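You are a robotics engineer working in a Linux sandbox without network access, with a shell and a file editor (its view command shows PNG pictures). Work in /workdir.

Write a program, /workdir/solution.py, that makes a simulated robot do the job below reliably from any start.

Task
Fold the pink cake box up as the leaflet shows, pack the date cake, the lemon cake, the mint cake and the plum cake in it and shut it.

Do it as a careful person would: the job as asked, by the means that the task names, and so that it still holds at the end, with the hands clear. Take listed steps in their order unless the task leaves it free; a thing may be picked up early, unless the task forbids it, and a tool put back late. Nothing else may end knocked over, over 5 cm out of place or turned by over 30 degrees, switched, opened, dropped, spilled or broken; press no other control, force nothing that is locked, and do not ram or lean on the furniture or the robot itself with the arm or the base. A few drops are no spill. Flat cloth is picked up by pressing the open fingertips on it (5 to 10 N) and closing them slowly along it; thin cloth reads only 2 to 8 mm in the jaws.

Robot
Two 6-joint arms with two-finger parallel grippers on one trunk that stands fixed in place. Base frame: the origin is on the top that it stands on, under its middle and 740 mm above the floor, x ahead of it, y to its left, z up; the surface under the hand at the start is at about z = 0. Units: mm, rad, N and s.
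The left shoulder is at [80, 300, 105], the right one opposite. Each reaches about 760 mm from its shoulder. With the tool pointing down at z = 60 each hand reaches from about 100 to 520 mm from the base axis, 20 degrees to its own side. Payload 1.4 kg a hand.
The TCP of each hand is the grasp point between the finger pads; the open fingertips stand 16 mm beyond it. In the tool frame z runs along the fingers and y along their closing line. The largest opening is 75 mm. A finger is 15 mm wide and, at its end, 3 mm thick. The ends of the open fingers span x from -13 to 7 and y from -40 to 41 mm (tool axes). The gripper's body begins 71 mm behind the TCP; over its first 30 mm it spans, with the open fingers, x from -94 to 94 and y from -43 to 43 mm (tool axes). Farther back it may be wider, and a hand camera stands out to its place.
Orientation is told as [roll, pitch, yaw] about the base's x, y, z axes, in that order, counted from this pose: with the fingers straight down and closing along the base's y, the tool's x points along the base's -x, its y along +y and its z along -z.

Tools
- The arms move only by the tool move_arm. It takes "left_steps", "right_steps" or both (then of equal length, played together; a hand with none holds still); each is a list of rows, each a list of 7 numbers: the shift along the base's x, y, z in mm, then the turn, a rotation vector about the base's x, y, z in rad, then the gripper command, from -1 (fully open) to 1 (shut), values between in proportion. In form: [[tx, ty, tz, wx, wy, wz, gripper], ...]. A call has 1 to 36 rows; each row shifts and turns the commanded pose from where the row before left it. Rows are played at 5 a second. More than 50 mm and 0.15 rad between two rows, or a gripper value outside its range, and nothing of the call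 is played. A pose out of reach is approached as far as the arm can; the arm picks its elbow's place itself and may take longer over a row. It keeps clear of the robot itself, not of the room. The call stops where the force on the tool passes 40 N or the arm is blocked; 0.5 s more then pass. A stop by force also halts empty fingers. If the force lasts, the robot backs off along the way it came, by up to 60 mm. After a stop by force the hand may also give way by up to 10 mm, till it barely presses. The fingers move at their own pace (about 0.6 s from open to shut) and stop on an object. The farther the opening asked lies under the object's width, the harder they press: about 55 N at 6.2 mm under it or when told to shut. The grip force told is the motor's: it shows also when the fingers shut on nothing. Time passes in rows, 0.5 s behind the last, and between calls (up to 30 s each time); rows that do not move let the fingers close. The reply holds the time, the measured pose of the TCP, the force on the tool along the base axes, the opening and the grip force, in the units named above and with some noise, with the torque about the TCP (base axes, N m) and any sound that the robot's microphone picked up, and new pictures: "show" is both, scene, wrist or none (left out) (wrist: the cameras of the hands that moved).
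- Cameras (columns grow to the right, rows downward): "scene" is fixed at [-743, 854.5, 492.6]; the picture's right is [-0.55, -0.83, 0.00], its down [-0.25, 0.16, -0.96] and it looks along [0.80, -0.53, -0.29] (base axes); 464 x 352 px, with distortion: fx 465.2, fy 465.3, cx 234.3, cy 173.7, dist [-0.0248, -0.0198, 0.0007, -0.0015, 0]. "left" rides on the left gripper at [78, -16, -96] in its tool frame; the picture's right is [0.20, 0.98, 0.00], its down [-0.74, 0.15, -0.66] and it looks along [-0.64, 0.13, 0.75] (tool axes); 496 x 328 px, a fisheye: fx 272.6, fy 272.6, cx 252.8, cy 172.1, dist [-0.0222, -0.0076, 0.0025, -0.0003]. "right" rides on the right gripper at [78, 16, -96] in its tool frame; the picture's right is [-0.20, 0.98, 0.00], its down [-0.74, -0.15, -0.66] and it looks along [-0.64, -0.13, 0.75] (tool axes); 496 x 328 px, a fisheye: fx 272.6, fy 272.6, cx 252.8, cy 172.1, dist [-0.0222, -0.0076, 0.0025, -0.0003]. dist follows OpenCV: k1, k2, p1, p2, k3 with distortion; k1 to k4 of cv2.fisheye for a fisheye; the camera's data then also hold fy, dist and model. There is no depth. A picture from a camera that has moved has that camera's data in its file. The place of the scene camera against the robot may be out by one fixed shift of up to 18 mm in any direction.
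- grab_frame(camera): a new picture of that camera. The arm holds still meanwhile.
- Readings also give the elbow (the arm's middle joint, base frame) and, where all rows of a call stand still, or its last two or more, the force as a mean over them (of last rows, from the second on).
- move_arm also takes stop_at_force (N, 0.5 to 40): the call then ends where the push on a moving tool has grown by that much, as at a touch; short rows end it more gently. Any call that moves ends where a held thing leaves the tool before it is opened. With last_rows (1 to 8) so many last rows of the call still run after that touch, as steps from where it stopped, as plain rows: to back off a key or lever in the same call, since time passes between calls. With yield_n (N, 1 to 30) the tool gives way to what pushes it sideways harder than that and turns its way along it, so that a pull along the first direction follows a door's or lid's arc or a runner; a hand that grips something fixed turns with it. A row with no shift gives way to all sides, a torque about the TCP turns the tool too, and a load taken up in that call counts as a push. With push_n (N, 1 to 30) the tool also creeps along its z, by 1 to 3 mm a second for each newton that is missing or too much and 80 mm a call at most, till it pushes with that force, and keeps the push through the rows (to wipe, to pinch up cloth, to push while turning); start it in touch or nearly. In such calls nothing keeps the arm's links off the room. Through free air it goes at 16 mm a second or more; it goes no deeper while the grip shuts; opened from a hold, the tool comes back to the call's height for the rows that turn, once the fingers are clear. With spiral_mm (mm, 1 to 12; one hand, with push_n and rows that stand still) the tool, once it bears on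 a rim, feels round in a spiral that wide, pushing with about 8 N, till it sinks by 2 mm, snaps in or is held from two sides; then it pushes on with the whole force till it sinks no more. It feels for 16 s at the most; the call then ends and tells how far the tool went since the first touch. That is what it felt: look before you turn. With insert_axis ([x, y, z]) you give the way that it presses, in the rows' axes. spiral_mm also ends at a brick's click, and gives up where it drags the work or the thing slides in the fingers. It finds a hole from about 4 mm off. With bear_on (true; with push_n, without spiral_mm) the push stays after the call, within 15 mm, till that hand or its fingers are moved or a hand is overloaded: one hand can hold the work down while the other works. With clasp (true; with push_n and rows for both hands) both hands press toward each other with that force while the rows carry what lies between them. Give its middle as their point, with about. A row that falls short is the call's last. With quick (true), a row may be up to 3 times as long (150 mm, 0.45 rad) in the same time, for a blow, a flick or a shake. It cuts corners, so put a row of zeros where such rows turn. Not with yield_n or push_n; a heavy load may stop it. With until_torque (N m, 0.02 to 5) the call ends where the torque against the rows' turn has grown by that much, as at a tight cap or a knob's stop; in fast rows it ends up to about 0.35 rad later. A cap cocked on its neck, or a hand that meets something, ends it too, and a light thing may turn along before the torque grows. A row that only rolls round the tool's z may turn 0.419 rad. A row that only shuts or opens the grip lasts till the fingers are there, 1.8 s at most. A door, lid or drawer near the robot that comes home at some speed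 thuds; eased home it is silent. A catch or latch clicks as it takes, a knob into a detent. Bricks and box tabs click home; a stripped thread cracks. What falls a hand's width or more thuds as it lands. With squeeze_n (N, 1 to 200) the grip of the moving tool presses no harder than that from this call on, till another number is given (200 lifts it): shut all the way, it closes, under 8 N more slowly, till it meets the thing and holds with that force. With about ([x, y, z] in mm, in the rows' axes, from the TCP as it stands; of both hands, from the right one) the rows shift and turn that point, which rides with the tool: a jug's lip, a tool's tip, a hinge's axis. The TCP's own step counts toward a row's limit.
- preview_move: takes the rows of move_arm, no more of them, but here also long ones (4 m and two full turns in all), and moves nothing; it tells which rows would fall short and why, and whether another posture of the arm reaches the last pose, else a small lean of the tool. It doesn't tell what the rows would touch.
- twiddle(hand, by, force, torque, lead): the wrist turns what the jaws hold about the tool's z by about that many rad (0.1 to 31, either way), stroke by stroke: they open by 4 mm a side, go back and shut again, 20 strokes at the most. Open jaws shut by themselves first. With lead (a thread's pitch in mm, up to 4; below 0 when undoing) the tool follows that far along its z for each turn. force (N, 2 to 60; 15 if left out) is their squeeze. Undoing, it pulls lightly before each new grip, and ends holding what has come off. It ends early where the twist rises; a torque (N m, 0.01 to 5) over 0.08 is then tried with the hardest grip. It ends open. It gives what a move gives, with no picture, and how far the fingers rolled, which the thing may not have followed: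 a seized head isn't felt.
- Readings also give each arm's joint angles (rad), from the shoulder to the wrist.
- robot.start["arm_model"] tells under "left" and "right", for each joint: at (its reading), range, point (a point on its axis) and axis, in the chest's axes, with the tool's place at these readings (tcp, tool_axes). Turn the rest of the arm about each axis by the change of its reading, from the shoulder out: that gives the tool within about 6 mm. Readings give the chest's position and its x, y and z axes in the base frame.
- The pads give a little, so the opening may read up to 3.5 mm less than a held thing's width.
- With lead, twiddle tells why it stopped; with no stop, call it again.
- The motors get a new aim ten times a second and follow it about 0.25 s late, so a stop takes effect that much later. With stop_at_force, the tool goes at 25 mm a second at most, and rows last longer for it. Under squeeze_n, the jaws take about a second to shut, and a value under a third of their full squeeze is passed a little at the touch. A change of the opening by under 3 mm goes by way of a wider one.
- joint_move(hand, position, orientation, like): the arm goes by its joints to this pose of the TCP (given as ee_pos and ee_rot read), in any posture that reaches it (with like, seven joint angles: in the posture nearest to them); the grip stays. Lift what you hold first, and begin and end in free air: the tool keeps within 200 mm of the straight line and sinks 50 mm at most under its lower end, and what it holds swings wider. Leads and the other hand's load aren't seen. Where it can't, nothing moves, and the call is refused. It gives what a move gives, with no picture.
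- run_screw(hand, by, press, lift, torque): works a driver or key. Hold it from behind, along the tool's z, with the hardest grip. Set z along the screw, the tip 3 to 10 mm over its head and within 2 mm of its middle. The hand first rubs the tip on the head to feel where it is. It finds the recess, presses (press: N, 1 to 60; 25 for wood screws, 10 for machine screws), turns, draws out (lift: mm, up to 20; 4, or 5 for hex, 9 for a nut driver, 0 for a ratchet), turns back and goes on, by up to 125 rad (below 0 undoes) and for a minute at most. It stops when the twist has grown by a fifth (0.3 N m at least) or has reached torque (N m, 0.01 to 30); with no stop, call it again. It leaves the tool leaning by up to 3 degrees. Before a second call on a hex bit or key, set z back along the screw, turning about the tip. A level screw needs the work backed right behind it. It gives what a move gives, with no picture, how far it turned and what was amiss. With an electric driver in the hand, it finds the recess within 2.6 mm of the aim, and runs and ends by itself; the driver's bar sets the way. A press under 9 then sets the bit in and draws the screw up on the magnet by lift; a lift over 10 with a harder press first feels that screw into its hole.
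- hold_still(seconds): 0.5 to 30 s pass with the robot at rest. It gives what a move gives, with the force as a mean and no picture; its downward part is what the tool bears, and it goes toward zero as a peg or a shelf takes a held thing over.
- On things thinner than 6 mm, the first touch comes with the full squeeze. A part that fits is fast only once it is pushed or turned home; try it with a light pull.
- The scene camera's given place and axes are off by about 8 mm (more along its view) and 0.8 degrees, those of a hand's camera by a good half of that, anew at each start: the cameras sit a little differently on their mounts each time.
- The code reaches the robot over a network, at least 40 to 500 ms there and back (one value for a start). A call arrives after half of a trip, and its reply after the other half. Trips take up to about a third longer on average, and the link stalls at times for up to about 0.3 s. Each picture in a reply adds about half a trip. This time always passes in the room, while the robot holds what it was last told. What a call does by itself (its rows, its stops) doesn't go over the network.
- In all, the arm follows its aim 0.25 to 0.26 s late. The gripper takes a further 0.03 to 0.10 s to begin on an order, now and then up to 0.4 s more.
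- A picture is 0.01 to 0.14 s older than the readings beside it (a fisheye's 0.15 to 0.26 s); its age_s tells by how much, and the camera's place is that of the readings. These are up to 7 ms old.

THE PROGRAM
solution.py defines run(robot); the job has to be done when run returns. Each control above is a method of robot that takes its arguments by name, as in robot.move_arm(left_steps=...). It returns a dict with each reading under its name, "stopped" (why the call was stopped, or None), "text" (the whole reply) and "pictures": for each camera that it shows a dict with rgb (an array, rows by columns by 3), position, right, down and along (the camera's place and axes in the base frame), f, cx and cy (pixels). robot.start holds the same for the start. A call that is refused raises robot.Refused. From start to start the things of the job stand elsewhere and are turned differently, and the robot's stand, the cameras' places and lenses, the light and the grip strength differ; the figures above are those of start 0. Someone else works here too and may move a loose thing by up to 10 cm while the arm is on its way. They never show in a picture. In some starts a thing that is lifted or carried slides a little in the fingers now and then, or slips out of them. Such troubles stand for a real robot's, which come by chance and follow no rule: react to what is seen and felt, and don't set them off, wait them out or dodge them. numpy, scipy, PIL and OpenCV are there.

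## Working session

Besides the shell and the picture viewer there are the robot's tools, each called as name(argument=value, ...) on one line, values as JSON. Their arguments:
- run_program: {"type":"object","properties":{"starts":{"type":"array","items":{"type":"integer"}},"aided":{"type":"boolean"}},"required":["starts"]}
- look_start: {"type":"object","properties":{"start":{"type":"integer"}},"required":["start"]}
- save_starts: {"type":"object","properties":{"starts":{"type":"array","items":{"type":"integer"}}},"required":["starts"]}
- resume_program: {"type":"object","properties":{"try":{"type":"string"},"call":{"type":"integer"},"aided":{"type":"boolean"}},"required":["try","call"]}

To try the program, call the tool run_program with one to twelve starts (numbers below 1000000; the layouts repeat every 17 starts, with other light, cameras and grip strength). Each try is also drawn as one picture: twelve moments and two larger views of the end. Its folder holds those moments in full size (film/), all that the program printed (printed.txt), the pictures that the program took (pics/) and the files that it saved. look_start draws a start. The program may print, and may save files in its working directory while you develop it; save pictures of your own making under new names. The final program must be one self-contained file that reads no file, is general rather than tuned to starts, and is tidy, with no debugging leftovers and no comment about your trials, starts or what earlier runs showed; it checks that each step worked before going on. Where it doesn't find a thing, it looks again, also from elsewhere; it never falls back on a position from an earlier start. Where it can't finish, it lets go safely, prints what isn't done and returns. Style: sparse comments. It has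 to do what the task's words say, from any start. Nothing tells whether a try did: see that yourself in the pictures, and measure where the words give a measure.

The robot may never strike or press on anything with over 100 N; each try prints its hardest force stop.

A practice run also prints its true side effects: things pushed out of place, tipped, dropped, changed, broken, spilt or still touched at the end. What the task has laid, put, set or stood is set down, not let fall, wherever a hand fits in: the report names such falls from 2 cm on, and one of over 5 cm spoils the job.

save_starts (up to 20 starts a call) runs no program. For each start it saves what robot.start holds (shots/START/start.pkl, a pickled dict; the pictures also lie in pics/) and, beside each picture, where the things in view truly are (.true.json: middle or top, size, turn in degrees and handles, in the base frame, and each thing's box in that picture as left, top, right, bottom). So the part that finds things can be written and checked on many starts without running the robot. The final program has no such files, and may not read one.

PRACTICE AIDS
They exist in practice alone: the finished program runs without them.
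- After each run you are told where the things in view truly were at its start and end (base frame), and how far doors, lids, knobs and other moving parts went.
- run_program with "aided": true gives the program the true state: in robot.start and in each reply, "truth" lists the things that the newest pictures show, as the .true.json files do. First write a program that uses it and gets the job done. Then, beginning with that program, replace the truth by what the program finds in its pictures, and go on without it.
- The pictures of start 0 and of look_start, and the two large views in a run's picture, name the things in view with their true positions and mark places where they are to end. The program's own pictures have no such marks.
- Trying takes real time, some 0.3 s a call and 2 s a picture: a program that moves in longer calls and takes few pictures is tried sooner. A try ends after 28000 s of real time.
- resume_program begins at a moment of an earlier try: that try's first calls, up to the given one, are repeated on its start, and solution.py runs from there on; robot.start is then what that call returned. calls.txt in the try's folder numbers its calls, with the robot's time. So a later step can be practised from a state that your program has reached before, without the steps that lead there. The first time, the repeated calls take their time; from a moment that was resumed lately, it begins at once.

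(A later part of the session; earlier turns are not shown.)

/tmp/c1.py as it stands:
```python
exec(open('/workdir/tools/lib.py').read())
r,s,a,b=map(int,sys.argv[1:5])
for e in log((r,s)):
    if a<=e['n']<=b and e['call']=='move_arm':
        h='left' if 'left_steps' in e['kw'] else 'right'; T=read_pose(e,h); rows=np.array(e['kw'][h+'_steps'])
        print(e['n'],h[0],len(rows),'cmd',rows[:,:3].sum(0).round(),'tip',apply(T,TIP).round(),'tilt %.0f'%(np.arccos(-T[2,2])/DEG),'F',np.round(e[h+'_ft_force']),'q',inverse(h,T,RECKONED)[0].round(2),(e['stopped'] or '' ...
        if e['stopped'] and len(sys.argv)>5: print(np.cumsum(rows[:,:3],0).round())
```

```bash
cd /workdir; cat src/arms.py src/dev.py src/t1.py; cat tools/p.sh
```

```text
TIP = vec(1.3, 0, 16)
WIDE = 75.0


class Trouble(Exception):
    """A step did not go as planned."""


class Slip(Trouble):
    """The jaws have lost what they held."""


class Barred(Trouble):
    """The robot has held an arm back from itself."""


class Blocked(Trouble):
    """An arm has fallen too far behind its command, though it touches nothing."""


class Stuck(Trouble):
    """There is no place for the box where the hands can do a task."""


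class Way:
    """Waypoints of a fingertip (finger 1 or -1 along the tool's y, 0 for the middle), each with the force it is to exert."""

    def __init__(self, R=None, opening=0.0, finger=0, points=()):
        self.points, self.cost, self.style = list(points), 0.0, None
        self.last = self.points[-1] if self.points else dict(R=R, opening=opening, finger=finger, shut=False, speed=30.0)

    def __getitem__(self, part):
        return Way(points=self.points[part])

    def offered(self, style, cost=0.0):
        self.style, self.cost = style, cost
        return self

    def keys(self):
        """The few waypoints that stand for all of them."""
        spots = np.array([np.r_[apply(tool_pose(w), -80 * Z), w['p'], 3 * w['force']] for w in self.points])
        chosen, gaps = [0], norm(spots - spots[0])
        while gaps.max() > 28:
            chosen.append(gaps.argmax())
            gaps = np.minimum(gaps, norm(spots - spots[chosen[-1]]))
        return Way(points=[self.points[i] for i in sorted(chosen)])

    def to(self, p=None, force=(0, 0, 0), **changes):
        self.last = dict(self.last, force=vec(*force), **changes)
        if p is not None:
            self.last['p'] = vec(*p)
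        self.points.append(self.last)
        return self

    def placed(self, T, extra=0.0):
        R = T[:3, :3]
        return Way(points=[dict(w, p=apply(T, w['p']), R=R @ w['R'], force=R @ w['force'] + extra) for w in self.points])

    def poses(self):
        return np.array([tool_pose(w) for w in self.points])

    def openings(self):
        return np.array([w['opening'] for w in self.points])


def joined(*ways):
    return Way(points=[w for way in ways for w in way.points])


def tool_pose(w):
    return pose(w['p'] - w['R'] @ (TIP + Y * w['finger'] * w['opening'] / 2), w['R'])


def waypoint(T, opening, finger=0):
    return Way(T[:3, :3], opening, finger).to(apply(T, TIP + Y * finger * opening / 2)).last


def row_between(A, B):
    return np.r_[B[:3, 3] - A[:3, 3], rotvec(B[:3, :3] @ A[:3, :3].T)]


class Arm:
    """One soft arm: keeps track of its commanded pose and leads it so that the fingertip goes where it should."""

    def __init__(self, robot, side, belief):
        self.robot, self.side, self.belief, self.reply = robot, side, belief, robot.start
        self.other, self.asked, self.view = None, self.opening, View(robot.start['pictures'][side])
        self.laden, self.clicks = False, 0
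        self.seat = self.mount = inv(self.read) @ self.view.T
        self.forget()

    def forget(self):
        self.command, self.lead = self.read, np.zeros(6)
        self.at = waypoint(self.T, self.opening)

    @property
    def read(self):
        return read_pose(self.reply, self.side)

    def reckon(self, T):
        return inverse(self.side, T, RECKONED)[0]

    def bent(self, read):
        """The joint angles at a pose as read, with the bending that the motors do not sense."""
        q = self.reckon(read)
        return q + sag(self.side, q) - UNREAD_GIVE * (self.reckon(self.command) - q)

    @property
    def q(self):
        return self.bent(self.read) + self.belief.offsets(self.side)

    @property
    def T(self):
        return forward(self.side, self.q)[0]

    @property
    def opening(self):
        return self.reply[self.side + '_opening']

    @property
    def force(self):
        return -vec(*self.reply[self.side + '_ft_force'])

    @property
    def miss(self):
        return self.tip(self.at['finger']) - self.at['p']

    def heard(self, reply):
        self.clicks += reply['text'].count('click')
        return reply

    def wait(self, seconds):
        self.heard(self.robot.hold_still(seconds=seconds))

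    def tip(self, finger=0):
        return apply(self.T, TIP + Y * finger * self.opening / 2)

    def follow(self, way, **options):
        fine = []
        for index, w in enumerate(way.points):
            a = dict(waypoint(tool_pose(self.at), self.at['opening'], w['finger']), force=self.at['force'])
            turn = rotvec(w['R'] @ a['R'].T)
            n = int(max(norm(w['p'] - a['p']) / w['speed'], norm(turn) / 0.13, norm(w['force'] - a['force']) / 6,
                        abs(w['opening'] - a['opening']) / 20)) + 1
            s, drop = 0, max(a['p'][2] - w['p'][2], 1e-3)
            while s < 0.999:
                gentle = max(3.5, 0.5 * (a['p'][2] - s * drop - 10))
                s = min(s + 1 / n, s + gentle / drop, 1)
                fine.append(dict(w, index=index, R=rot(s * turn) @ a['R'], **{k: a[k] + s * (w[k] - a[k]) for k in ('p', 'opening', 'force')}))
            self.at = w
        q = inverse(self.side, np.array([tool_pose(w) for w in fine]))[0]
        J = jacobian(self.side, q, np.array([w['p'] for w in fine]))[..., :3]
        load = dot(J, np.array([w['force'] for w in fine])[:, None]) / STIFFNESS
        try:
            self.play(q, load, [0 if w['shut'] else w['opening'] for w in fine], **options)
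        finally:
            self.rest = way[fine[self.reached]['index']:]

    def settle(self):
        """Adds to the force until the fingertip stands where it should; returns what was added."""
        before = self.at['force']
        for _ in range(3):
            if norm(self.miss) < 2.5:
                break
            J = jacobian(self.side, self.q, self.at['p'])[:, :3]
            more = np.linalg.solve(J.T @ (J / STIFFNESS[:, None]), -self.miss)
            self.follow(Way(points=[dict(self.at, force=self.at['force'] + more * min(1, 4 / norm(more)))]))
        return self.at['force'] - before

    def swing(self, postures, opening, **options):
        """Straight in joint space through the postures."""
        q = [inverse(self.side, tool_pose(self.at))[0], *postures]
        self.at = waypoint(forward(self.side, q[-1])[0], opening)
        self.play(np.array(q[1:]), np.zeros((len(postures), 6)), [opening] * len(postures), **options)
        self.regain()

    def play(self, postures, loads, openings, **options):
        rows, commands, ends = [], [self.command], []
        before, aim = self.q, self.reckon(self.command)
        for q, load, opening in zip(postures, loads, openings):
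            self.lead = np.clip(self.lead + (q - before) * 3, -FRICTION_LAG, FRICTION_LAG)
            goal = q - self.belief.offsets(self.side) - sag(self.side, q) + (1 + UNREAD_GIVE) * load + self.lead
            goal = np.clip(goal, Q_LO + 0.01, Q_HI - 0.01)
            goal[1:4] += max(0.42 - goal[2], 0) * vec(-0.5, 1, -0.5)
            if self.laden or abs(opening - self.asked) > 3.3 or opening in (0, WIDE):
                self.asked = 0 if self.laden else opening
            n = 1
            while True:
                chain = [commands[-1], *forward(self.side, np.linspace(aim, goal, n + 1)[1:], RECKONED)[0]]
                steps = np.array([row_between(A, B) for A, B in zip(chain, chain[1:])])
                excess = max(norm(steps[:, :3]).max() / 46, norm(steps[:, 3:]).max() / 0.147)
                if excess <= 1:
                    break
                n = max(n + 1, int(n * excess))
            rows += [[*map(float, step), float(np.clip(1 - 2 * self.asked / WIDE, -1, 1))] for step in steps]
            commands += chain[1:]
            before, aim, self.reached = q, goal, len(ends)
            ends.append(len(rows))
        for i in range(0, len(rows), 36):
            start = self.read
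            self.reply = self.other.reply = self.heard(self.robot.move_arm(**{self.side + '_steps': rows[i:i + 36]}, **options))
            refusal = re.search(r'row (\d+): (the arm would meet[^;]*); short by ([\d.]+) mm', self.reply['text'])
            why = self.reply['stopped']
            if why:
                row = re.search(r'row (\d+)', why)
                self.reached = np.searchsorted(ends, i + int(row[1] if row else 1))
                self.forget()
                self.other.forget()
                raise (Slip if 'left the tool' in why else Blocked if 'blocked' in why and 'outside' not in why else Trouble)(f'the {self.side} arm was {why}')
            if refusal:
                k, force = i + int(refusal[1]), self.at['force']
                self.forget()
                self.command = blend(commands[k], commands[k - 1], min(float(refusal[3]) / (norm(vec(*rows[k - 1][:3])) + 0.1), 1))
                self.at = dict(self.at, force=force)
                raise Barred(f'on the {self.side}, {refusal[2]}')
            self.track(commands[i], commands[min(i + 36, len(rows))], start)

    def track(self, first, last, start):
        """The robot may have dropped a loaded command before the call; the motors' torque tells."""
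        wrench = np.r_[self.force, -1000 * vec(*self.reply[self.side + '_moment'])]
        q = self.reckon(self.read)
        felt = forward(self.side, q + jacobian(self.side, q) @ wrench / STIFFNESS, RECKONED)[0][:3, 3]
        dropped = pose(last[:3, 3] - first[:3, 3] + start[:3, 3], last[:3, :3] @ first[:3, :3].T @ start[:3, :3])
        self.command = dropped if norm(felt - last[:3, 3]) > 25 + norm(felt - dropped[:3, 3]) else last

    def regain(self):
        """In free air the readings tell where the command lies."""
        self.command = forward(self.side, self.reckon(self.read) + self.lead, RECKONED)[0]

import pickle, glob, os, traceback
np.set_printoptions(precision=1, suppress=True, linewidth=170)
PARTS = {'right side': 'side+', 'left side': 'side-', 'right front ear': 'fear+', 'left front ear': 'fear-', 'right back ear': 'bear+', 'left back ear': 'bear-', 'front wall': 'front', 'wall top': 'top', 'inner wall': 'inner', 'back wall': 'back', 'lid': 'lid', 'right lid wing': 'wing+', 'left lid wing': 'wing-', 'lid flap': 'tuck'}

def xyh(B): return '(%.0f,%.0f,%.0f)' % (B[0, 3], B[1, 3], heading(B) / DEG)

class Spy:
    """wraps the robot: logs calls, keeps the truth"""
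    def __init__(s, robot):
        s.robot = robot; s.start = robot.start
        if s.start.get('time', 1) > 0: s.start = dict(s.start if 'left_ee_pos' in s.start else robot.hold_still(seconds=0.5), pictures=pickle.load(open('/workdir/shots/1/start.pkl', 'rb'))['pictures'], truth=[])
        s.extra = int('left_ee_pos' not in robot.start); s.Refused = robot.Refused
        s.quiet = False; s.n = 0; s.log = []; s.known = {}; s.things = {}; s.B = None; s.marks = {}
        s.see(s.start)
    def __getattr__(s, name):
        def call(**kw):
            r = getattr(s.robot, name)(**kw); s.n += 1
            s.log.append(dict(r, n=s.n, call=name, kw=kw))
            extra = [l for l in r['text'].split('\n') if not l.startswith(('right_', 'left_', 'chest', 'time', 'left joints', 'right joints', 'stops so far')) and 'picture' not in l.lower() and not l.startswith(('truth', 'truly'))]
            if extra and name != 'grab_frame': print('   #%d' % s.n, *[e.replace('; the commanded pose is now the measured one', '')[:200] for e in extra][:3])
            if r.get('pictures'): s.see(r)
            return r
        return call
    def see(s, r):
        o = []; s.fresh = set()
        for t in r.get('truth', []):
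            s.things[t['name']] = t
            if t['name'] == 'pink cake box':
                B = flat(*t['centre'][:2], (t['yaw'] - 90) * DEG)
                if s.B is None or xyh(B) != xyh(s.B) or t.get('tilt'): o.insert(0, f"box {xyh(B)}" + (f" tilt {t['tilt']}" if t.get('tilt') else ''))
                s.B = B
            elif 'now' in t:
                k = PARTS.get(t['name'][14:], t['name'])
                if abs(t['now'] - s.known.get(k, 0)) > 0.9: o.append(f"{k}:{t['now']:.0f}")
                s.known[k] = t['now']; s.fresh.add(k)
        if o and not s.quiet: print('   #%d truth' % s.n, ', '.join(o))

class Dev(Job):
    def __init__(s, robot):
        s.spy = Spy(robot)
        Job.__init__(s, s.spy)
        s.L, s.R = s.arms['left'], s.arms['right']
        globals()['D'] = s
    known = property(lambda s: s.spy.known)
    def peek(s, *cams):
        for c in cams: s.spy.grab_frame(camera=getattr(c, 'side', c))
    def snap(s, arm):
        s.spy.quiet = True; sight = Job.snap(s, arm); s.spy.quiet = False
        sight.entry = s.spy.log[-1]
        sight.entry['keep'] = dict(tag='', side=arm.side, q=sight.q, seat=arm.seat, mount=arm.mount, range=sight.range, view=sight.view.__dict__, offsets=s.belief.offsets(arm.side), things=dict(s.spy.things), known=dict(s.known), B=s.spy.B)
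        return sight
    names = (); limit = 2200
    def see(s, arm, *names):
        s.names = names
        try: return Job.see(s, arm, *names)
        finally: s.names = ()
    def report(s, sight, share):
        b = s.belief; a = s.angles; names = s.names; T = s.spy.B
        if T is None: return print('   #%d see %s %.2f h%.1f' % (s.spy.n, sight.side[0], share, b.haze(sight, names)), xyh(s.B), *['%s %.0f~%.0f' % (k, a[k], b.doubt(k)) for k in names])
        D = inv(T) @ s.B
        print('   #%d see %s %.2f h%.1f' % (s.spy.n, sight.side[0], share, b.haze(sight, names)), xyh(T), 'd(%.0f,%.0f,%.1f)' % (*D[:2, 3], heading(D) / DEG),
              *['%s %.0f(%+.0f~%.0f)' % (k, s.known.get(k, 0), a[k] - s.known.get(k, 0), b.doubt(k)) + '?' * (k not in s.spy.fresh) for k in NAMES[1:] if k in names or k in s.spy.fresh and abs(a[k] - s.known[k]) > 7])
    def arrange(s, task):
        t = time.process_time(); plan = Job.arrange(s, task); s.note('  plan ' + traceback.extract_stack()[-3].name + ' %.0fs' % (time.process_time() - t), plan); return plan
    def achieve(s, step, name):
        def logged(s, name):
            s.mark(s.spy.n)
            if s.L.reply['time'] > s.limit or s.rounds > 6: raise RuntimeError('dev limit')
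            try: done = step(s, name)
            except Trouble as e: print('  TROUBLE #%d' % s.spy.n, str(e)[:90], [f.name for f in traceback.extract_tb(e.__traceback__)][1:]); raise
            print('DONE' if done else ' again', step.__name__, name, '#%d' % s.spy.n, 't%.0f cpu%.0f' % (s.L.reply['time'], time.process_time()), {k: round(v) for k, v in (s.known or s.angles).items() if abs(v) > 1.5 and not (k in TRAY and abs(v - 90) < 4)} if done else ''); return done
        Job.achieve(s, logged, name)
    def insist(s, arm, way, **o):
        Job.insist(s, arm, way, **o)
        parts = {'front': ('front', 'top', 'inner', 'fear+', 'fear-'), 'lid': ('back', 'lid', 'tuck')}.get(s.steps[0][2])
        if parts and s.spy.B is not None:
            s.spy.quiet = True; s.peek(arm); s.spy.quiet = False
            print('   #%d ins' % s.spy.n, xyh(s.spy.B), *['%s %.0f' % (k, s.known.get(k, 0)) + '?' * (k not in s.spy.fresh) for k in parts], 'miss', (s.B[:3, :3].T @ arm.miss).round(), 'F', (s.B[:3, :3].T @ arm.force).round(), 'o%.0f' % arm.opening)
    def recover(s, name):
        try: Job.recover(s, name)
        except Trouble as e: print('  TROUBLE in recover #%d' % s.spy.n, str(e)[:90]); raise
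    def note_cake(s, name, C, *a):
        t = s.spy.things.get(name + ' cake'); Job.note_cake(s, name, C, *a)
        print('   #%d cake' % s.spy.n, name, xyh(C), 'z%.0f' % C[2, 3], 'in' + xyh(s.packed[name]) if name in s.packed else '', *(['true', vec(*t['centre']) - 11 * Z, t['yaw'], t.get('tilt') or ''] if t else []))
    def find_board(s, guess):
        T = Job.find_board(s, guess); t = s.spy.things.get('cake board')
        print('  board #%d' % s.spy.n, 'guess', xyh(guess), 'seen', xyh(T), *(['true', t['centre'][:2], t['yaw']] if t else [])); return T
    def carry(s, name, side, place, pick, drop):
        print('  carry', name, side, xyh(inv(s.B) @ place), 'tilt %.0f' % (np.arccos(-pick[2, 2]) / DEG)); Job.carry(s, name, side, place, pick, drop)
    def note(s, tag, plan):
        print(tag, xyh(plan.B), plan.side, *['z%s x%s' % (v[:3, 2], v[:3, 0]) if isinstance(v, np.ndarray) and v.ndim == 2 else '%.0f' % v if isinstance(v, float) else v for v in (plan.way.style if isinstance(plan.way.style, tuple) else [plan.way.style])], round(plan.score), '' if plan.hold is None else plan.hold.style if isinstance(plan.hold, Way) else 'hold %s' % apply(inv(plan.B) @ plan.hold, TIP)[:2].round())
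    def mark(s, tag):
        own = {k: v for k, v in s.__dict__.items() if k not in ('robot', 'spy', 'arms', 'L', 'R', 'holding', 'belief', 'steps')}
        s.spy.marks[tag] = pickle.dumps(dict(n=s.spy.n, known=dict(s.known), things=dict(s.spy.things), B=s.spy.B, holding=s.holding and s.holding.side, belief=s.belief.__dict__, own=dict(own, room={k: v for k, v in s.room.__dict__.items() if k != 'belief'}), left=len(s.steps),
                                arms={h: {k: v for k, v in a.__dict__.items() if k not in ('robot', 'other', 'belief', 'view', 'rest')} for h, a in s.arms.items()}))
    def resume(s, run, tag):
        m = pickle.loads(pickle.load(open(f'/workdir/runs/{run}/marks.pkl', 'rb'))[tag])
        s.spy.n, s.spy.known, s.spy.things, s.spy.B = m['n'] + s.spy.extra, m['known'], m['things'], m['B']
        s.belief.__dict__.update(m['belief']); s.steps = s.steps[-m['left']:]
        for h, a in s.arms.items(): a.__dict__.update(m['arms'][h])
        s.__dict__.update(m['own']); s.room = Room.__new__(Room); s.room.__dict__.update(m['own']['room'], belief=s.belief); s.holding = m['holding'] and s.arms[m['holding']]
    def rep(s, arm, H, tag=''):
        w = arm.at; p = apply(inv(H), arm.tip(w['finger']))
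        print('   #%d' % s.spy.n, tag, 'tip', p, 'err', p - apply(inv(H), w['p']), 'F', (H[:3, :3].T @ arm.force).round(), 'o', arm.opening, 'g', arm.reply[arm.side + '_grip_force'])
    def stepwise(s, arm, way, H, cuts=None, cams=None):
        cuts = range(1, len(way.points)) if cuts is None else cuts
        for i, j in zip([0, *cuts], [*cuts, None]):
            s.insist(arm, way[i:j].placed(H))
            s.rep(arm, H); s.peek(*(cams or [arm]))

_update, _stir = Belief.update, Belief.stir
def _logged_update(b, sight):
    prior = pickle.dumps(b.__dict__); share = _update(b, sight)
    if b is D.belief and hasattr(sight, 'entry'):
        sight.entry['keep'].update(prior=prior, post=pickle.dumps(b.__dict__), share=share, names=D.names); D.report(sight, share)
    return share
def _logged_stir(b, shift, B=None, creases=0.0):
    if B is not None and shift: print('  slide', xyh(b.box(b.x)[0]), '->', xyh(B))
    _stir(b, shift, B, creases)
Belief.update, Belief.stir = _logged_update, _logged_stir

_plan_push = plan_push
def plan_push(room, side, cost):
    t = time.process_time(); way = _plan_push(room, side, cost); goal = way.style; w = way.points[4]; R = w['R']
    print('  push', xyh(room.board), '->', xyh(goal), 'at', apply(inv(room.board), way.points[3]['p'])[:2].round(), 'f', w['force'], len(way.points) - 6, 'z', R[:, 2], 'x', R[:, 0], 'cost %.0f>%.0f' % (cost(room.board), cost(goal)), '%.0fs' % (time.process_time() - t))
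    return way

def run(robot):
    d = Dev(robot)
    try: main(d)
    except Exception: print('END', traceback.format_exc()[-700:])
    finally:
        pickle.dump(d.spy.log, open('log.pkl', 'wb')); pickle.dump(d.spy.marks, open('marks.pkl', 'wb')); print(' ' * 3000)

def main(d):
    d.survey()
    print('survey', xyh(d.room.leaflet), xyh(d.room.board), [(t['centre'][:2], t['yaw']) for k, t in d.spy.things.items() if k in ('cake box leaflet', 'cake board')])
    d.work()
    print('END all done')
#!/bin/bash
# printed output of all starts of the last run (or run $R), filtered by grep pattern $1
cd /workdir; n=${R:-$(ls -d runs/* | sort -V | tail -1 | sed 's/runs.//;s/_.*//')}; date +%H:%M
for d in runs/${n}_start${S:-*}; do echo "## $d"; grep -v '^ *$' $d/printed.txt | grep -E "${1:-.}" | cut -c1-${W:-150} | tail -${N:-60}; done
```

```bash
cd /workdir; for s in 41 66; do echo "### $s"; grep -v '^ *$' runs/127_start$s/printed.txt | grep -n "DONE fold_back\|DONE pack 4\|DONE fold_front" | cut -c1-260; grep -v '^ *$' runs/127_start$s/printed.txt | sed -n '/DONE restore/,$p' | head -60 | cut -c1-190; done
```

```text
### 41
86:DONE fold_front front #223 t621 cpu77 {'inner': 96, 'top': 83, 'bear+': 95, 'bear-': 96}
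141:DONE fold_back back #357 t991 cpu138 {'inner': 104, 'top': 75, 'bear+': 94, 'bear-': 94, 'wing-': 96, 'lid': 11, 'wing+': 93, 'tuck': 76}
221:DONE pack 4 #419 t1136 cpu147 {'inner': 104, 'top': 75, 'bear+': 94, 'back': 44, 'bear-': 94, 'wing-': 96, 'lid': 11, 'wing+': 93, 'tuck': 76}
DONE restore board #419 t1136 cpu147 {'inner': 104, 'top': 75, 'bear+': 94, 'back': 44, 'bear-': 94, 'wing-': 96, 'lid': 11, 'wing+': 93, 'tuck': 76}
  plan logged 0s (402,36,21) right 0 (40, 38) 90 24 (44, 0, -45)
   #423 see r 0.75 h0.4 (402,39,21) d(3,-3,0.0) top 75(+15~0) inner 104(-13~0)
   #425 see l 0.59 h1.9 (401,38,21) d(5,-2,0.0) top 75(+15~0) inner 104(-13~0)
   #427 see l 0.65 h0.3 (401,38,21) d(3,-2,-0.0) top 75(+15~0)
   #430 ins (400,38,21) back 86 lid 80 tuck 90 miss [ 5. -3. 19.] F [ 2. -2. -4.] o43
   #432 ins (400,38,21) back 86 lid 74 tuck 76 miss [ 0.  0. -2.] F [-1.  0. -1.] o61
   #433 see l 0.57 h1.8 (400,38,21) d(4,-3,-0.0) top 76(+15~0) inner 103(-13~0) lid 74(+10~8) tuck 76(+16~8)
   #435 see l 0.77 h0.3 (400,38,21) d(3,-1,0.7) top 76(+15~0) lid 74(+18~2) tuck 76(+16~10)
   #440 see l 0.77 h0.3 (400,38,21) d(4,-1,0.7) top 76(+15~0) lid 72(+20~2) tuck 50(+20~2)
   #445 see l 0.77 h0.3 (400,38,21) d(4,-1,0.7) top 76(+14~0) lid 73(+20~1) tuck 45(+25~1)
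   #450 see l 0.78 h0.3 (400,38,21) d(4,-1,0.7) top 76(+14~0) lid 74(+19~1) tuck 41(+29~1)
   #455 see l 0.78 h0.3 (400,38,21) d(4,-1,0.7) top 76(+14~0) lid 74(+19~1) tuck 38(+31~1)
   #460 see l 0.77 h0.3 (400,38,21) d(5,-1,0.7) top 77(+13~0) lid 73(+19~1) tuck 38(+32~2)
  TROUBLE #460 the flap does not stay in ['shut']
   #465 see l 0.69 h4.6 (400,38,22) d(5,-2,0.4) back 51(+9~13) lid 53(-11~19) tuck 38(+31~12) bear- 88(+7~6)
   #467 see l 0.82 h0.8 (400,38,22) d(5,-1,0.0) top 77(+13~0) back 51(+3~2) lid 53(-2~2) tuck 38(+1~3) bear- 88(+7~6)
  plan logged 0s (405,38,22) right 0 (40, 38) -50 25 (44, 0, -45)
   #472 see r 0.81 h0.4 (400,38,22) d(-1,-0,0.3) top 77(+13~0) inner 102(-12~0) bear- 88(+7~6)
   #474 see l 0.34 h1.9 (435,54,24) d(-39,-1,-1.7) top 77(+13~0) inner 102(-12~0) lid 41(+25~6) tuck 94(-55~3)
   #476 see l 0.16 h2.9 (450,95,43) d(-76,-8,-20.7) back 66(+23~2) lid 33(+33~6) tuck 53(-14~3) wing+ 71(+24~3)
   #478 see l 0.16 h6.6 (448,107,41) d(-82,-21,-18.7) top 77(+13~0) back 65(+24~4) lid 30(+36~7) tuck 29(+10~4) wing+ 75(+20~4)
   #480 see l 0.28 h16.6 (449,107,41) d(-83,-20,-18.7) top 77(+13~0) inner 102(-12~0) back 61(+28~7) lid 44(+22~9) wing+ 75(+20~7)
   #482 see l 0.77 h0.2 (449,107,41) d(3,-1,0.6) top 77(+13~0) inner 102(-12~0)
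  TROUBLE #482 the lid sticks ['shut']
   #487 see l 0.64 h7.2 (449,107,41) d(5,-1,1.0) top 77(+13~0) back 50(+41~27) lid 48(-32~29) tuck 38(+1~12)
   #489 see l 0.59 h7.2 (449,105,42) d(6,0,-0.0) top 77(+13~0) back 40(+52~27) lid 47(-32~29) tuck 49(-10~12)
   #491 see l 0.75 h0.5 (449,105,42) d(5,-2,0.4) top 77(+13~0) back 40(-1~1) lid 47(+1~2) tuck 49(+1~2)
   #493 see l 0.83 h0.3 (449,105,42) d(2,2,1.1) top 77(+13~0) inner 102(-12~0)
  slide (450,108,43) -> (373,126,43)
   #495 see l 0.89 h0.2 (365,127,44) d(-1,2,0.7) top 77(+13~0) inner 102(-12~0)
  plan logged 3s (362,128,45) right 0 (40, 38) 90 25 (33, 0, -30)
   #499 see r 0.73 h0.5 (365,127,44) d(-3,-2,0.8) top 77(+13~0) inner 102(-12~0)
   #501 see l 0.17 h1.9 (412,172,45) d(-68,-1,-0.2) top 77(+13~0) inner 102(-12~0) back 71(+18~2) lid 53(+13~6)
   #503 see l 0.29 h3.1 (416,187,51) d(-82,0,-6.2) back 56(+33~2) lid 56(+10~6) tuck 74(-25~2)
   #505 see l 0.31 h6.6 (415,204,57) d(-95,-1,-12.2) top 77(+13~0) inner 102(-12~0) back 51(+38~4) lid 46(+20~7) tuck 69(-20~4)
   #507 see l 0.56 h15.6 (417,205,57) d(-97,-0,-12.2) top 77(+13~0) inner 102(-12~0) back 51(+38~7) lid 45(+21~9)
   #509 see l 0.77 h0.3 (418,206,57) d(0,-0,-0.1) top 77(+13~0) back 52(+47~1) lid 42(+42~2)
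   #510 right hand out of reach, approached as far as the arm can: row 7 (row 7: the arm would meet the other arm; short by 8.0 mm and 0.017 rad)
  TROUBLE #510 on the right, the arm would meet the other arm ['shut', 'follow', 'play']
   #511 left hand out of reach, approached as far as the arm can: row 1 (row 1: the arm would meet the other arm; short by 7.0 mm and 0.035 rad)
   #513 right hand out of reach, approached as far as the arm can: row 1 (row 1: the arm would meet the other arm; short by 22.0 mm and 0.07 rad)
   #517 see l 0.37 h6.2 (471,295,59) d(-103,-1,-2.1) top 77(+13~0) back 38(+17~20) lid 36(-1~25) tuck 38(+11~12)
   #519 see l 0.16 h7.0 (471,295,59) d(-103,-1,-2.1) top 77(+13~0) back 38(+17~20) lid 36(-1~25) tuck 38(+11~12)
   #521 see l 0.43 h8.3 (478,282,67) d(-93,25,-10.1) back 34(+21~20) lid 34(+1~25) tuck 38(+11~12)
   #523 see l 0.78 h0.4 (478,282,67) d(1,-2,0.5) top 77(+13~0) back 35(+1~1) lid 34(-2~1) tuck 38(-1~2)
   #525 see l 0.78 h0.2 (478,282,67) d(3,-2,0.5) top 77(+13~0) inner 102(-12~0)
  slide (481,284,68) -> (429,209,68)
   #527 see l 0.83 h0.2 (423,211,68) d(2,-2,-0.5) top 77(+13~0) inner 102(-12~0)
   #529 see l 0.71 h0.3 (423,211,68) d(-2,4,0.0) top 77(+13~0) inner 102(-12~0)
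  slide (419,211,68) -> (422,206,68)
   #531 see l 0.90 h0.3 (416,209,68) d(-3,2,0.3) top 77(+13~0) inner 102(-12~0)
  plan logged 8s (413,207,68) right -20 (70, 45) 90 18 (44, 0, -15)
   #535 see r 0.79 h0.4 (416,209,68) d(-0,-3,0.5) top 77(+13~0) inner 102(-12~0)
   #537 see l 0.11 h1.9 (438,254,71) d(-50,4,-2.5) top 77(+13~0) inner 102(-12~0) back 80(+9~2) lid 52(+14~6) tuck 102(-63~2)
   #539 see l 0.13 h3.1 (424,280,83) d(-73,-3,-14.5) top 77(+13~0) inner 102(-12~0) back 65(+24~2) lid 54(+12~6) tuck 65(-26~2)
   #541 see l 0.14 h6.3 (453,318,67) d(-115,-11,1.5) top 77(+13~0) back 43(+46~4) lid 36(+30~7) tuck 95(-56~4)
   #543 see l 0.71 h0.5 (456,319,66) d(-0,3,0.8) top 77(+13~0) back 42(+55~1) lid 36(+48~2) tuck 53(-13~7)
   #544 right hand out of reach, approached as far as the arm can: row 4 (row 4: the arm would meet the other arm; short by 11.0 mm and 0.0 rad)
  TROUBLE #544 on the right, the arm would meet the other arm ['shut', 'follow', 'play']
### 66
110:DONE fold_front front #285 t820 cpu96 {'top': 81, 'inner': 98, 'side+': 85, 'bear+': 96, 'bear-': 96}
172:DONE fold_back back #452 t1296 cpu162 {'top': 81, 'inner': 98, 'bear+': 95, 'back': 35, 'bear-': 95, 'wing-': 88, 'lid': 11, 'wing+': 92, 'tuck': 75}
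263:DONE pack 4 #533 t1538 cpu200 {'top': 82, 'inner': 98, 'bear+': 93, 'back': 43, 'bear-': 95, 'wing-': 88, 'lid': 11, 'wing+': 92, 'tuck': 75}
DONE restore board #545 t1596 cpu228 {'top': 82, 'inner': 98, 'bear+': 93, 'back': 43, 'bear-': 95, 'wing-': 88, 'lid': 11, 'wing+': 92, 'tuck': 75}
  plan logged 0s (436,54,20) right 0 (52, 52) 50 24 (44, 0, -45)
   #548 see r 0.76 h0.4 (435,55,19) d(1,-2,0.9) top 82(+8~0) inner 98(-8~0)
   #550 see l 0.56 h1.9 (435,55,19) d(1,-2,0.9) top 82(+8~0) inner 98(-8~0)
   #552 see l 0.70 h0.6 (435,55,19) d(2,0,1.6) top 82(+8~0) inner 98(-8~0)
   #555 ins (434,55,19) back 86 lid 79 tuck 88 miss [ 4. -1. 16.] F [ 3. -4. -5.] o44
   #557 ins (434,54,19) back 87 lid 71 tuck 69 miss [-1.  3. -6.] F [-1. -0. -0.] o61
   #558 see l 0.57 h1.8 (434,54,19) d(4,1,1.6) top 82(+8~0) inner 97(-7~0) lid 72(+12~8) tuck 69(+24~8)
   #560 see l 0.64 h0.6 (433,55,20) d(-6,0,-0.1) top 82(+8~0) inner 97(-7~0) back 86(+9~2) lid 73(-7~2)
   #563 see l 0.69 h0.8 (433,54,20) d(1,2,0.1) top 82(+8~0) inner 97(-7~0)
   #566 ins (384,35,24) back 85? lid 79 tuck 76 miss [ 1.  2. -9.] F [ 5. -2. -0.] o45
   #569 ins (384,35,24) back 85? lid 86 tuck 40 miss [-3. -4. -4.] F [-1.  1.  0.] o64
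   #570 see l 0.34 h1.9 (384,35,24) d(54,-1,-3.9) top 82(+8~0) inner 97(-7~0) tuck 39(+54~8)
   #572 see l 0.45 h2.9 (384,35,24) d(54,-1,-3.9) top 82(+8~0) inner 97(-7~0) tuck 38(+54~8)
   #574 see l 0.71 h0.4 (384,35,24) d(13,1,0.5) top 82(+8~0) inner 97(-7~0) lid 86(+10~2) tuck 37(+56~9)
   #579 see l 0.71 h0.5 (384,35,24) d(2,1,0.7) top 82(+8~0) inner 97(-7~0) tuck 49(+35~10)
   #582 ins (377,32,25) back 86? lid 80 tuck 79 miss [ 5. -4. 16.] F [ 1. -1. -4.] o36
   #584 ins (374,30,25) back 86? lid 76 tuck 64 miss [-2. -1.  1.] F [-1.  1. -1.] o54
   #585 see l 0.60 h1.9 (374,30,25) d(13,1,-0.3) top 82(+8~0) inner 97(-7~0) lid 76(+8~8) tuck 64(+29~8)
   #587 see l 0.66 h0.7 (374,30,25) d(15,-1,0.3) top 82(+8~0) inner 97(-7~0) tuck 64(+29~8)
   #590 see l 0.65 h0.7 (374,30,25) d(16,-0,0.4) top 82(+8~0) inner 97(-7~0) tuck 64(+21~8)
   #593 ins (377,25,22) back 85? lid 83 tuck 66 miss [10.  3.  5.] F [ 3. -1. -1.] o35
   #596 ins (377,25,22) back 90 lid 86 tuck 42 miss [ 1. -1.  3.] F [-1.  1.  0.] o54
   #597 see l 0.66 h1.2 (377,25,22) d(10,7,2.1) top 82(+8~0) tuck 42(+52~8)
   #599 see l 0.69 h0.3 (377,25,22) d(6,0,2.1) top 82(+8~0)
   #602 see l 0.75 h0.3 (377,25,22) d(3,1,0.7) top 82(+8~0) lid 73(+19~1) tuck 49(+21~2)
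   #607 see l 0.71 h0.3 (377,25,22) d(1,0,0.6) top 82(+8~0) lid 72(+21~2) tuck 49(+36~8)
  TROUBLE #607 the flap does not stay in ['shut']
   #612 see l 0.71 h3.1 (376,25,23) d(5,-3,0.3) back 52(+14~10) lid 53(-6~13) tuck 50(+35~12) bear- 88(+7~8)
   #614 see l 0.67 h0.4 (376,25,23) d(3,-2,0.0) top 82(+8~0) back 52(+4~1) lid 53(-3~1) tuck 50(+3~2)
  plan logged 0s (379,25,23) right 0 (40, 38) 50 15 (33, 0, -45)
   #619 see r 0.84 h0.2 (376,25,23) d(-2,-4,-0.6) top 82(+8~0) bear+ 89(-8~6)
   #621 see l 0.11 h1.9 (428,45,25) d(-57,0,-2.6) top 82(+8~0) back 74(+14~2) lid 58(+8~6) tuck 74(-23~2) bear+ 90(-9~6)
   #623 see l 0.39 h3.2 (428,45,25) d(-57,0,-2.6) top 82(+8~0) back 74(+14~2) lid 58(+8~6) tuck 64(-14~2) bear+ 90(-9~6)
   #625 see l 0.83 h0.2 (430,53,29) d(2,-2,-0.1) top 82(+8~0) bear+ 90(-8~5) wing- 88(+8~3)
  TROUBLE #625 the lid sticks ['shut']
   #630 see l 0.70 h3.0 (431,53,29) d(2,-1,0.5) top 82(+8~0) back 53(+1~1) lid 54(-1~2) tuck 64(-1~12) bear+ 90(-7~5) wing- 88(+8~3)
   #631 see l 0.72 h3.0 (431,53,29) d(2,-1,0.5) top 82(+8~0) back 53(+1~1) lid 54(-1~1) tuck 64(-1~12) wing- 88(+8~3)
   #633 see l 0.83 h0.4 (431,53,29) d(-0,-1,-0.1) top 82(+8~0) back 53(+2~1) lid 54(-1~1) tuck 64(+2~2) wing- 88(+8~3)
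  plan logged 0s (431,52,29) right 0 (70, 45) 90 25 (33, 0, -45)
   #637 see r 0.81 h0.3 (431,53,29) d(-1,-3,-0.9) top 82(+8~0) bear+ 90(-10~2)
   #639 see l 0.18 h1.9 (475,74,30) d(-49,1,-1.9) top 82(+8~0) back 79(+10~2) tuck 84(-18~2) bear+ 90(-10~3)
   #641 see l 0.16 h2.8 (477,142,60) d(-102,-7,-31.9) top 82(+8~0) back 47(+42~2) lid 52(+14~6) tuck 115(-49~2) bear+ 90(-10~3) wing- 88(+8~4)
   #643 see l 0.38 h6.6 (482,142,58) d(-105,-6,-29.9) top 82(+8~0) back 46(+43~4) lid 50(+16~7) bear+ 90(-10~4) wing- 88(+8~5)
   #645 see l 0.52 h15.3 (505,143,49) d(-118,-6,-20.9) top 82(+8~0) back 36(+53~7) lid 49(+17~9) tuck 78(-12~7) bear+ 90(-10~7) wing- 88(+8~8)
   #647 see l 0.66 h0.3 (505,143,49) d(4,0,0.5) top 82(+8~0) back 38(+59~7) lid 47(+39~3) wing- 88(+8~12)
   #648 right hand out of reach, approached as far as the arm can: row 8 (row 8: the arm would meet the other arm; short by 9.0 mm and 0.035 rad)
  TROUBLE #648 on the right, the arm would meet the other arm ['shut', 'follow', 'play']
   #649 left hand out of reach, approached as far as the arm can: row 1 (row 1: the arm would meet the other arm; short by 11.0 mm and 0.035 rad)
   #654 see l 0.27 h6.7 (565,217,49) d(-92,-3,0.5) top 82(+8~0) back 36(+19~20) lid 38(-3~25) tuck 49(+17~12)
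   #656 see l 0.28 h6.2 (565,217,49) d(-92,-3,0.5) top 82(+8~0) back 36(+19~20) lid 38(-3~25) tuck 49(+17~12) wing- 88(+8~12)
   #658 see l 0.67 h2.9 (565,217,49) d(-102,25,0.2) top 82(+8~0) back 36(+47~1) lid 38(+54~1) tuck 49(+16~12) wing- 88(+8~12)
   #660 see l 0.22 h2.9 (565,217,49) d(-102,25,0.2) top 82(+8~0) back 36(+47~1) lid 38(+54~1) tuck 49(+16~12)
   #662 see l 0.80 h3.7 (565,217,49) d(2,-2,0.0) top 82(+8~0) back 36(+1~2) lid 38(+0~2) tuck 49(+17~15) wing- 88(+8~15)
   #664 see l 0.76 h0.2 (565,216,49) d(2,-1,0.3) top 82(+8~0) back 36(-0~1) lid 39(+0~1) tuck 49(-1~1)
   #666 see l 0.65 h0.3 (565,216,49) d(0,2,0.1) top 82(+8~0)
  slide (564,218,49) -> (500,226,49)
   #668 see l 0.67 h0.3 (495,229,48) d(-1,3,0.4) top 82(+8~0)
  plan logged 2s (491,230,48) right 20 (52, 52) -90 22 (44, 0, -45)
   #672 see r 0.83 h0.6 (495,229,48) d(-3,3,-0.2) top 82(+8~0)
```

```bash
cd /workdir; for d in $(ls -d runs/1[12]?_start* | sort -V); do f=$d/printed.txt; if grep -q "plan logged" $f && grep -q "ins .*back .* lid .* tuck" $f; then echo -n "${d#runs/}: "; grep -B6 -m1 "ins .*back .* lid .* tuck" $f | grep "plan logged" | tail -1 | sed 's/.*s (/(/' | tr '\n' ' '; grep "ins .*back .* lid .* tuck" $f | head -2 | sed 's/.*) back/ | b/' | tr '\n' ' ' | cut -c1-150 | tr '\n' ' '; echo " n=$(grep -c "ins .*back .* lid .* tuck" $f) $(grep -c 'END all done' $f)"; fi; done
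```

```text
122_start0: (385,62,-50) left 0 (40, 15) 90 5 (44, 1, -30)  | b 87 lid 84 tuck 92 miss [ 4. -3.  0.] F [ 1. -1. -2.] o47  | b 87 lid 91 tuck 88 miss [-0. -2.  3.] F [-0.  0. -1.] o61   n=2 1
122_start2: (363,101,30) right 0 (40, 15) 90 23 (33, 0, -45)  | b 90? lid 85 tuck 96 miss [4. 2. 4.] F [ 3. -2. -2.] o36  | b 87 lid 92 tuck 88 miss [ 2. -0. -1.] F [-2.  1. -0.] o55   n=2 1
122_start5: (386,110,16) right 30 (40, 15) 90 24 (44, 0, -45)  | b 90? lid 86 tuck 94 miss [3. 1. 2.] F [-1. -0. -3.] o43  | b 88 lid 93 tuck 87 miss [ 3.  3. -0.] F [-3.  2. -0.] o61   n=2 1
122_start10: (373,254,47) right 0 (70, 45) 90 8 (44, 0, -15)  | b 86 lid 84 tuck 95 miss [3. 2. 1.] F [ 4. -1. -1.] o45  | b 89 lid 94 tuck 95? miss [ 1.  2. -3.] F [ 1.  1. -0.] o64   n=2 1
122_start14: (383,138,39) right 0 (40, 15) 90 12 (33, 0, -45)  | b 90? lid 85 tuck 102 miss [-2.  1.  1.] F [ 3. -1. -3.] o36  | b 87 lid 91 tuck 89 miss [-6.  2. -5.] F [-2.  1. -0.] o55   n=2 1
122_start20: (328,-90,-62) left -30 (40, 15) 90 24 (33, 1, -30)  | b 91? lid 85 tuck 98 miss [-0. -2.  3.] F [-1.  2. -5.] o36  | b 87 lid 87 tuck 90 miss [-3. -1.  2.] F [-1. -1.  0.] o54   n=2 1
124_start18: (318,170,63) right 30 (70, 45) -90 7 (33, 0, -15)  | b 91? lid 83 tuck 94 miss [ 1. -1.  4.] F [ 1. -1. -5.] o38  | b 87 lid 92 tuck 87 miss [-0.  1. -1.] F [ 0.  1. -1.] o54   n=2 1
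124_start23: (241,157,89) right 0 (70, 45) -90 25 (33, 0, 0)  | b 87 lid 84 tuck 96 miss [ 1. -3.  3.] F [-1. -0. -7.] o36  | b 88 lid 94 tuck 96? miss [ 0. -3.  1.] F [-1.  1. -1.] o54   n=2 1
124_start26: (355,214,27) right 80 (70, 45) 0 5 (44, 0, -45)  | b 91? lid 85 tuck 92 miss [ 3. -0.  5.] F [ 2. -1. -3.] o44  | b 88 lid 92 tuck 88 miss [ 0. -0.  0.] F [-2.  0. -1.] o61   n=2 1
124_start28: (438,150,25) right 0 (70, 45) 0 13 (44, 0, -45)  | b 87 lid 84 tuck 92 miss [2. 5. 4.] F [ 3. -1. -2.] o46  | b 90 lid 93 tuck 88 miss [-3.  3. -5.] F [-3.  2. -0.] o61   n=2 1
124_start29: (420,150,26) right 0 (70, 45) 0 5 (44, 0, -45)  | b 87 lid 84 tuck 93 miss [4. 1. 4.] F [ 4. -0. -2.] o46  | b 90 lid 93 tuck 93? miss [-1. -0. -4.] F [-3.  2. -1.] o61   n=2 1
124_start30: (336,-131,-66) left -30 (70, 45) 90 24 (33, 1, -15)  | b 86 lid 80 tuck 91 miss [ 3.  1. 15.] F [-3.  2. -9.] o36  | b 86 lid 74 tuck 69 miss [ 3.  0. -1.] F [-1. -2.  0.] o55   n=4 1
127_start34: (353,47,5) right 20 (40, 38) 50 8 (44, 0, -45)  | b 87 lid 85 tuck 92 miss [6. 6. 3.] F [ 3.  0. -1.] o44  | b 88 lid 92 tuck 88 miss [-1.  5. -1.] F [-4.  1. -1.] o61   n=2 1
127_start37: (319,-123,-68) left -20 (65, 20) 90 22 (33, 1, -30)  | b 91? lid 83 tuck 92 miss [-1. -0.  6.] F [-2.  3. -6.] o38  | b 87 lid 93 tuck 86 miss [1. 1. 1.] F [-2. -2. -2.] o47   n=2 1
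127_start39: (355,170,39) right 0 (40, 38) 90 24 (33, 0, -45)  | b 91? lid 85 tuck 99 miss [3. 3. 2.] F [ 2. -2. -2.] o35  | b 88 lid 93 tuck 99? miss [-2.  3.  0.] F [-3.  1. -1.] o54   n=2 1
127_start41: (402,36,21) right 0 (40, 38) 90 24 (44, 0, -45)  | b 86 lid 80 tuck 90 miss [ 5. -3. 19.] F [ 2. -2. -4.] o43  | b 86 lid 74 tuck 76 miss [ 0.  0. -2.] F [-1.  0. -1.] o61   n=2 0
127_start42: (363,248,47) right 0 (52, 52) 90 25 (44, 0, -45)  | b 87 lid 84 tuck 92 miss [7. 2. 5.] F [ 2. -2. -4.] o46  | b 88 lid 94 tuck 92? miss [-0.  2.  0.] F [0. 0. 0.] o60   n=2 1
127_start45: (435,48,17) right 0 (52, 52) 50 15 (44, 0, -45)  | b 90? lid 86 tuck 103 miss [ 2.  5. -1.] F [ 4. -2. -4.] o46  | b 89 lid 93 tuck 103? miss [-6.  5. -6.] F [-0. -1.  0.] o62   n=2 1
127_start48: (394,155,44) right -20 (52, 52) 50 22 (33, 0, -45)  | b 86 lid 84 tuck 92 miss [ 4. -1.  6.] F [ 2. -1. -3.] o32  | b 89 lid 93 tuck 92? miss [-2. -1. -1.] F [-3.  1. -1.] o47   n=2 1
127_start55: (363,215,44) right 0 (52, 52) 90 25 (44, 0, -30)  | b 87 lid 85 tuck 92 miss [ 5. -1.  4.] F [ 2. -0. -2.] o36  | b 89 lid 93 tuck 92? miss [-1. -2. -2.] F [-0. -0.  0.] o54   n=2 1
127_start66: (436,54,20) right 0 (52, 52) 50 24 (44, 0, -45)  | b 86 lid 79 tuck 88 miss [ 4. -1. 16.] F [ 3. -4. -5.] o44  | b 87 lid 71 tuck 69 miss [-1.  3. -6.] F [-1. -0. -0.] o61   n=8 0
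127_start84: (311,214,57) right 40 (52, 52) -50 17 (44, 0, -30)  | b 87 lid 84 tuck 93 miss [ 1. -1.  3.] F [ 3. -1. -2.] o46  | b 89 lid 93 tuck 87 miss [-0. -1.  1.] F [-1.  2. -1.] o61   n=2 1
```

```bash
cd /workdir; python3 tools/v.py 127 41 427 430r 432r 435 440r 474r; python3 /tmp/c1.py 127 41 424 440
```

```text
424 r 32 cmd [ 218.   95. -108.] tip [404.  29.  81.] tilt 37 F [1. 1. 2.] q [ 0.98  0.37  1.69  0.52  1.93 -1.07] 
426 l 6 cmd [-106.   83.   16.] tip [415. 176.  98.] tilt 27 F [ 3. -1.  2.] q [ 0.21  0.51  1.23  1.43  1.09 -1.13] 
428 l 6 cmd [110. -85. -14.] tip [521.  91.  88.] tilt 45 F [-5.  1. -1.] q [ 0.24  0.66  1.14  0.93  0.88 -0.77] 
429 l 23 cmd [-70. -14. -41.] tip [455.  65.  74.] tilt 53 F [-3.  1.  4.] q [ 0.26  0.66  1.27  1.    0.67 -0.66] 
431 l 11 cmd [72. 25. 43.] tip [524.  93.  87.] tilt 45 F [1. 0. 1.] q [ 0.24  0.69  1.08  0.98  0.88 -0.79] 
434 l 6 cmd [-72.  23.  38.] tip [453. 124. 118.] tilt 22 F [ 2. -0.  0.] q [ 0.36  0.6   0.99  1.46  1.2  -1.4 ] 
436 r 3 cmd [-12. -16. -58.] tip [403.  29.  50.] tilt 36 F [-1.  0.  9.] q [ 0.97  0.41  1.75  0.43  1.91 -1.08] 
438 r 3 cmd [18. 16. 82.] tip [399.  26.  79.] tilt 36 F [ 0. -1. -1.] q [ 0.98  0.37  1.69  0.55  1.91 -1.08] 
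```

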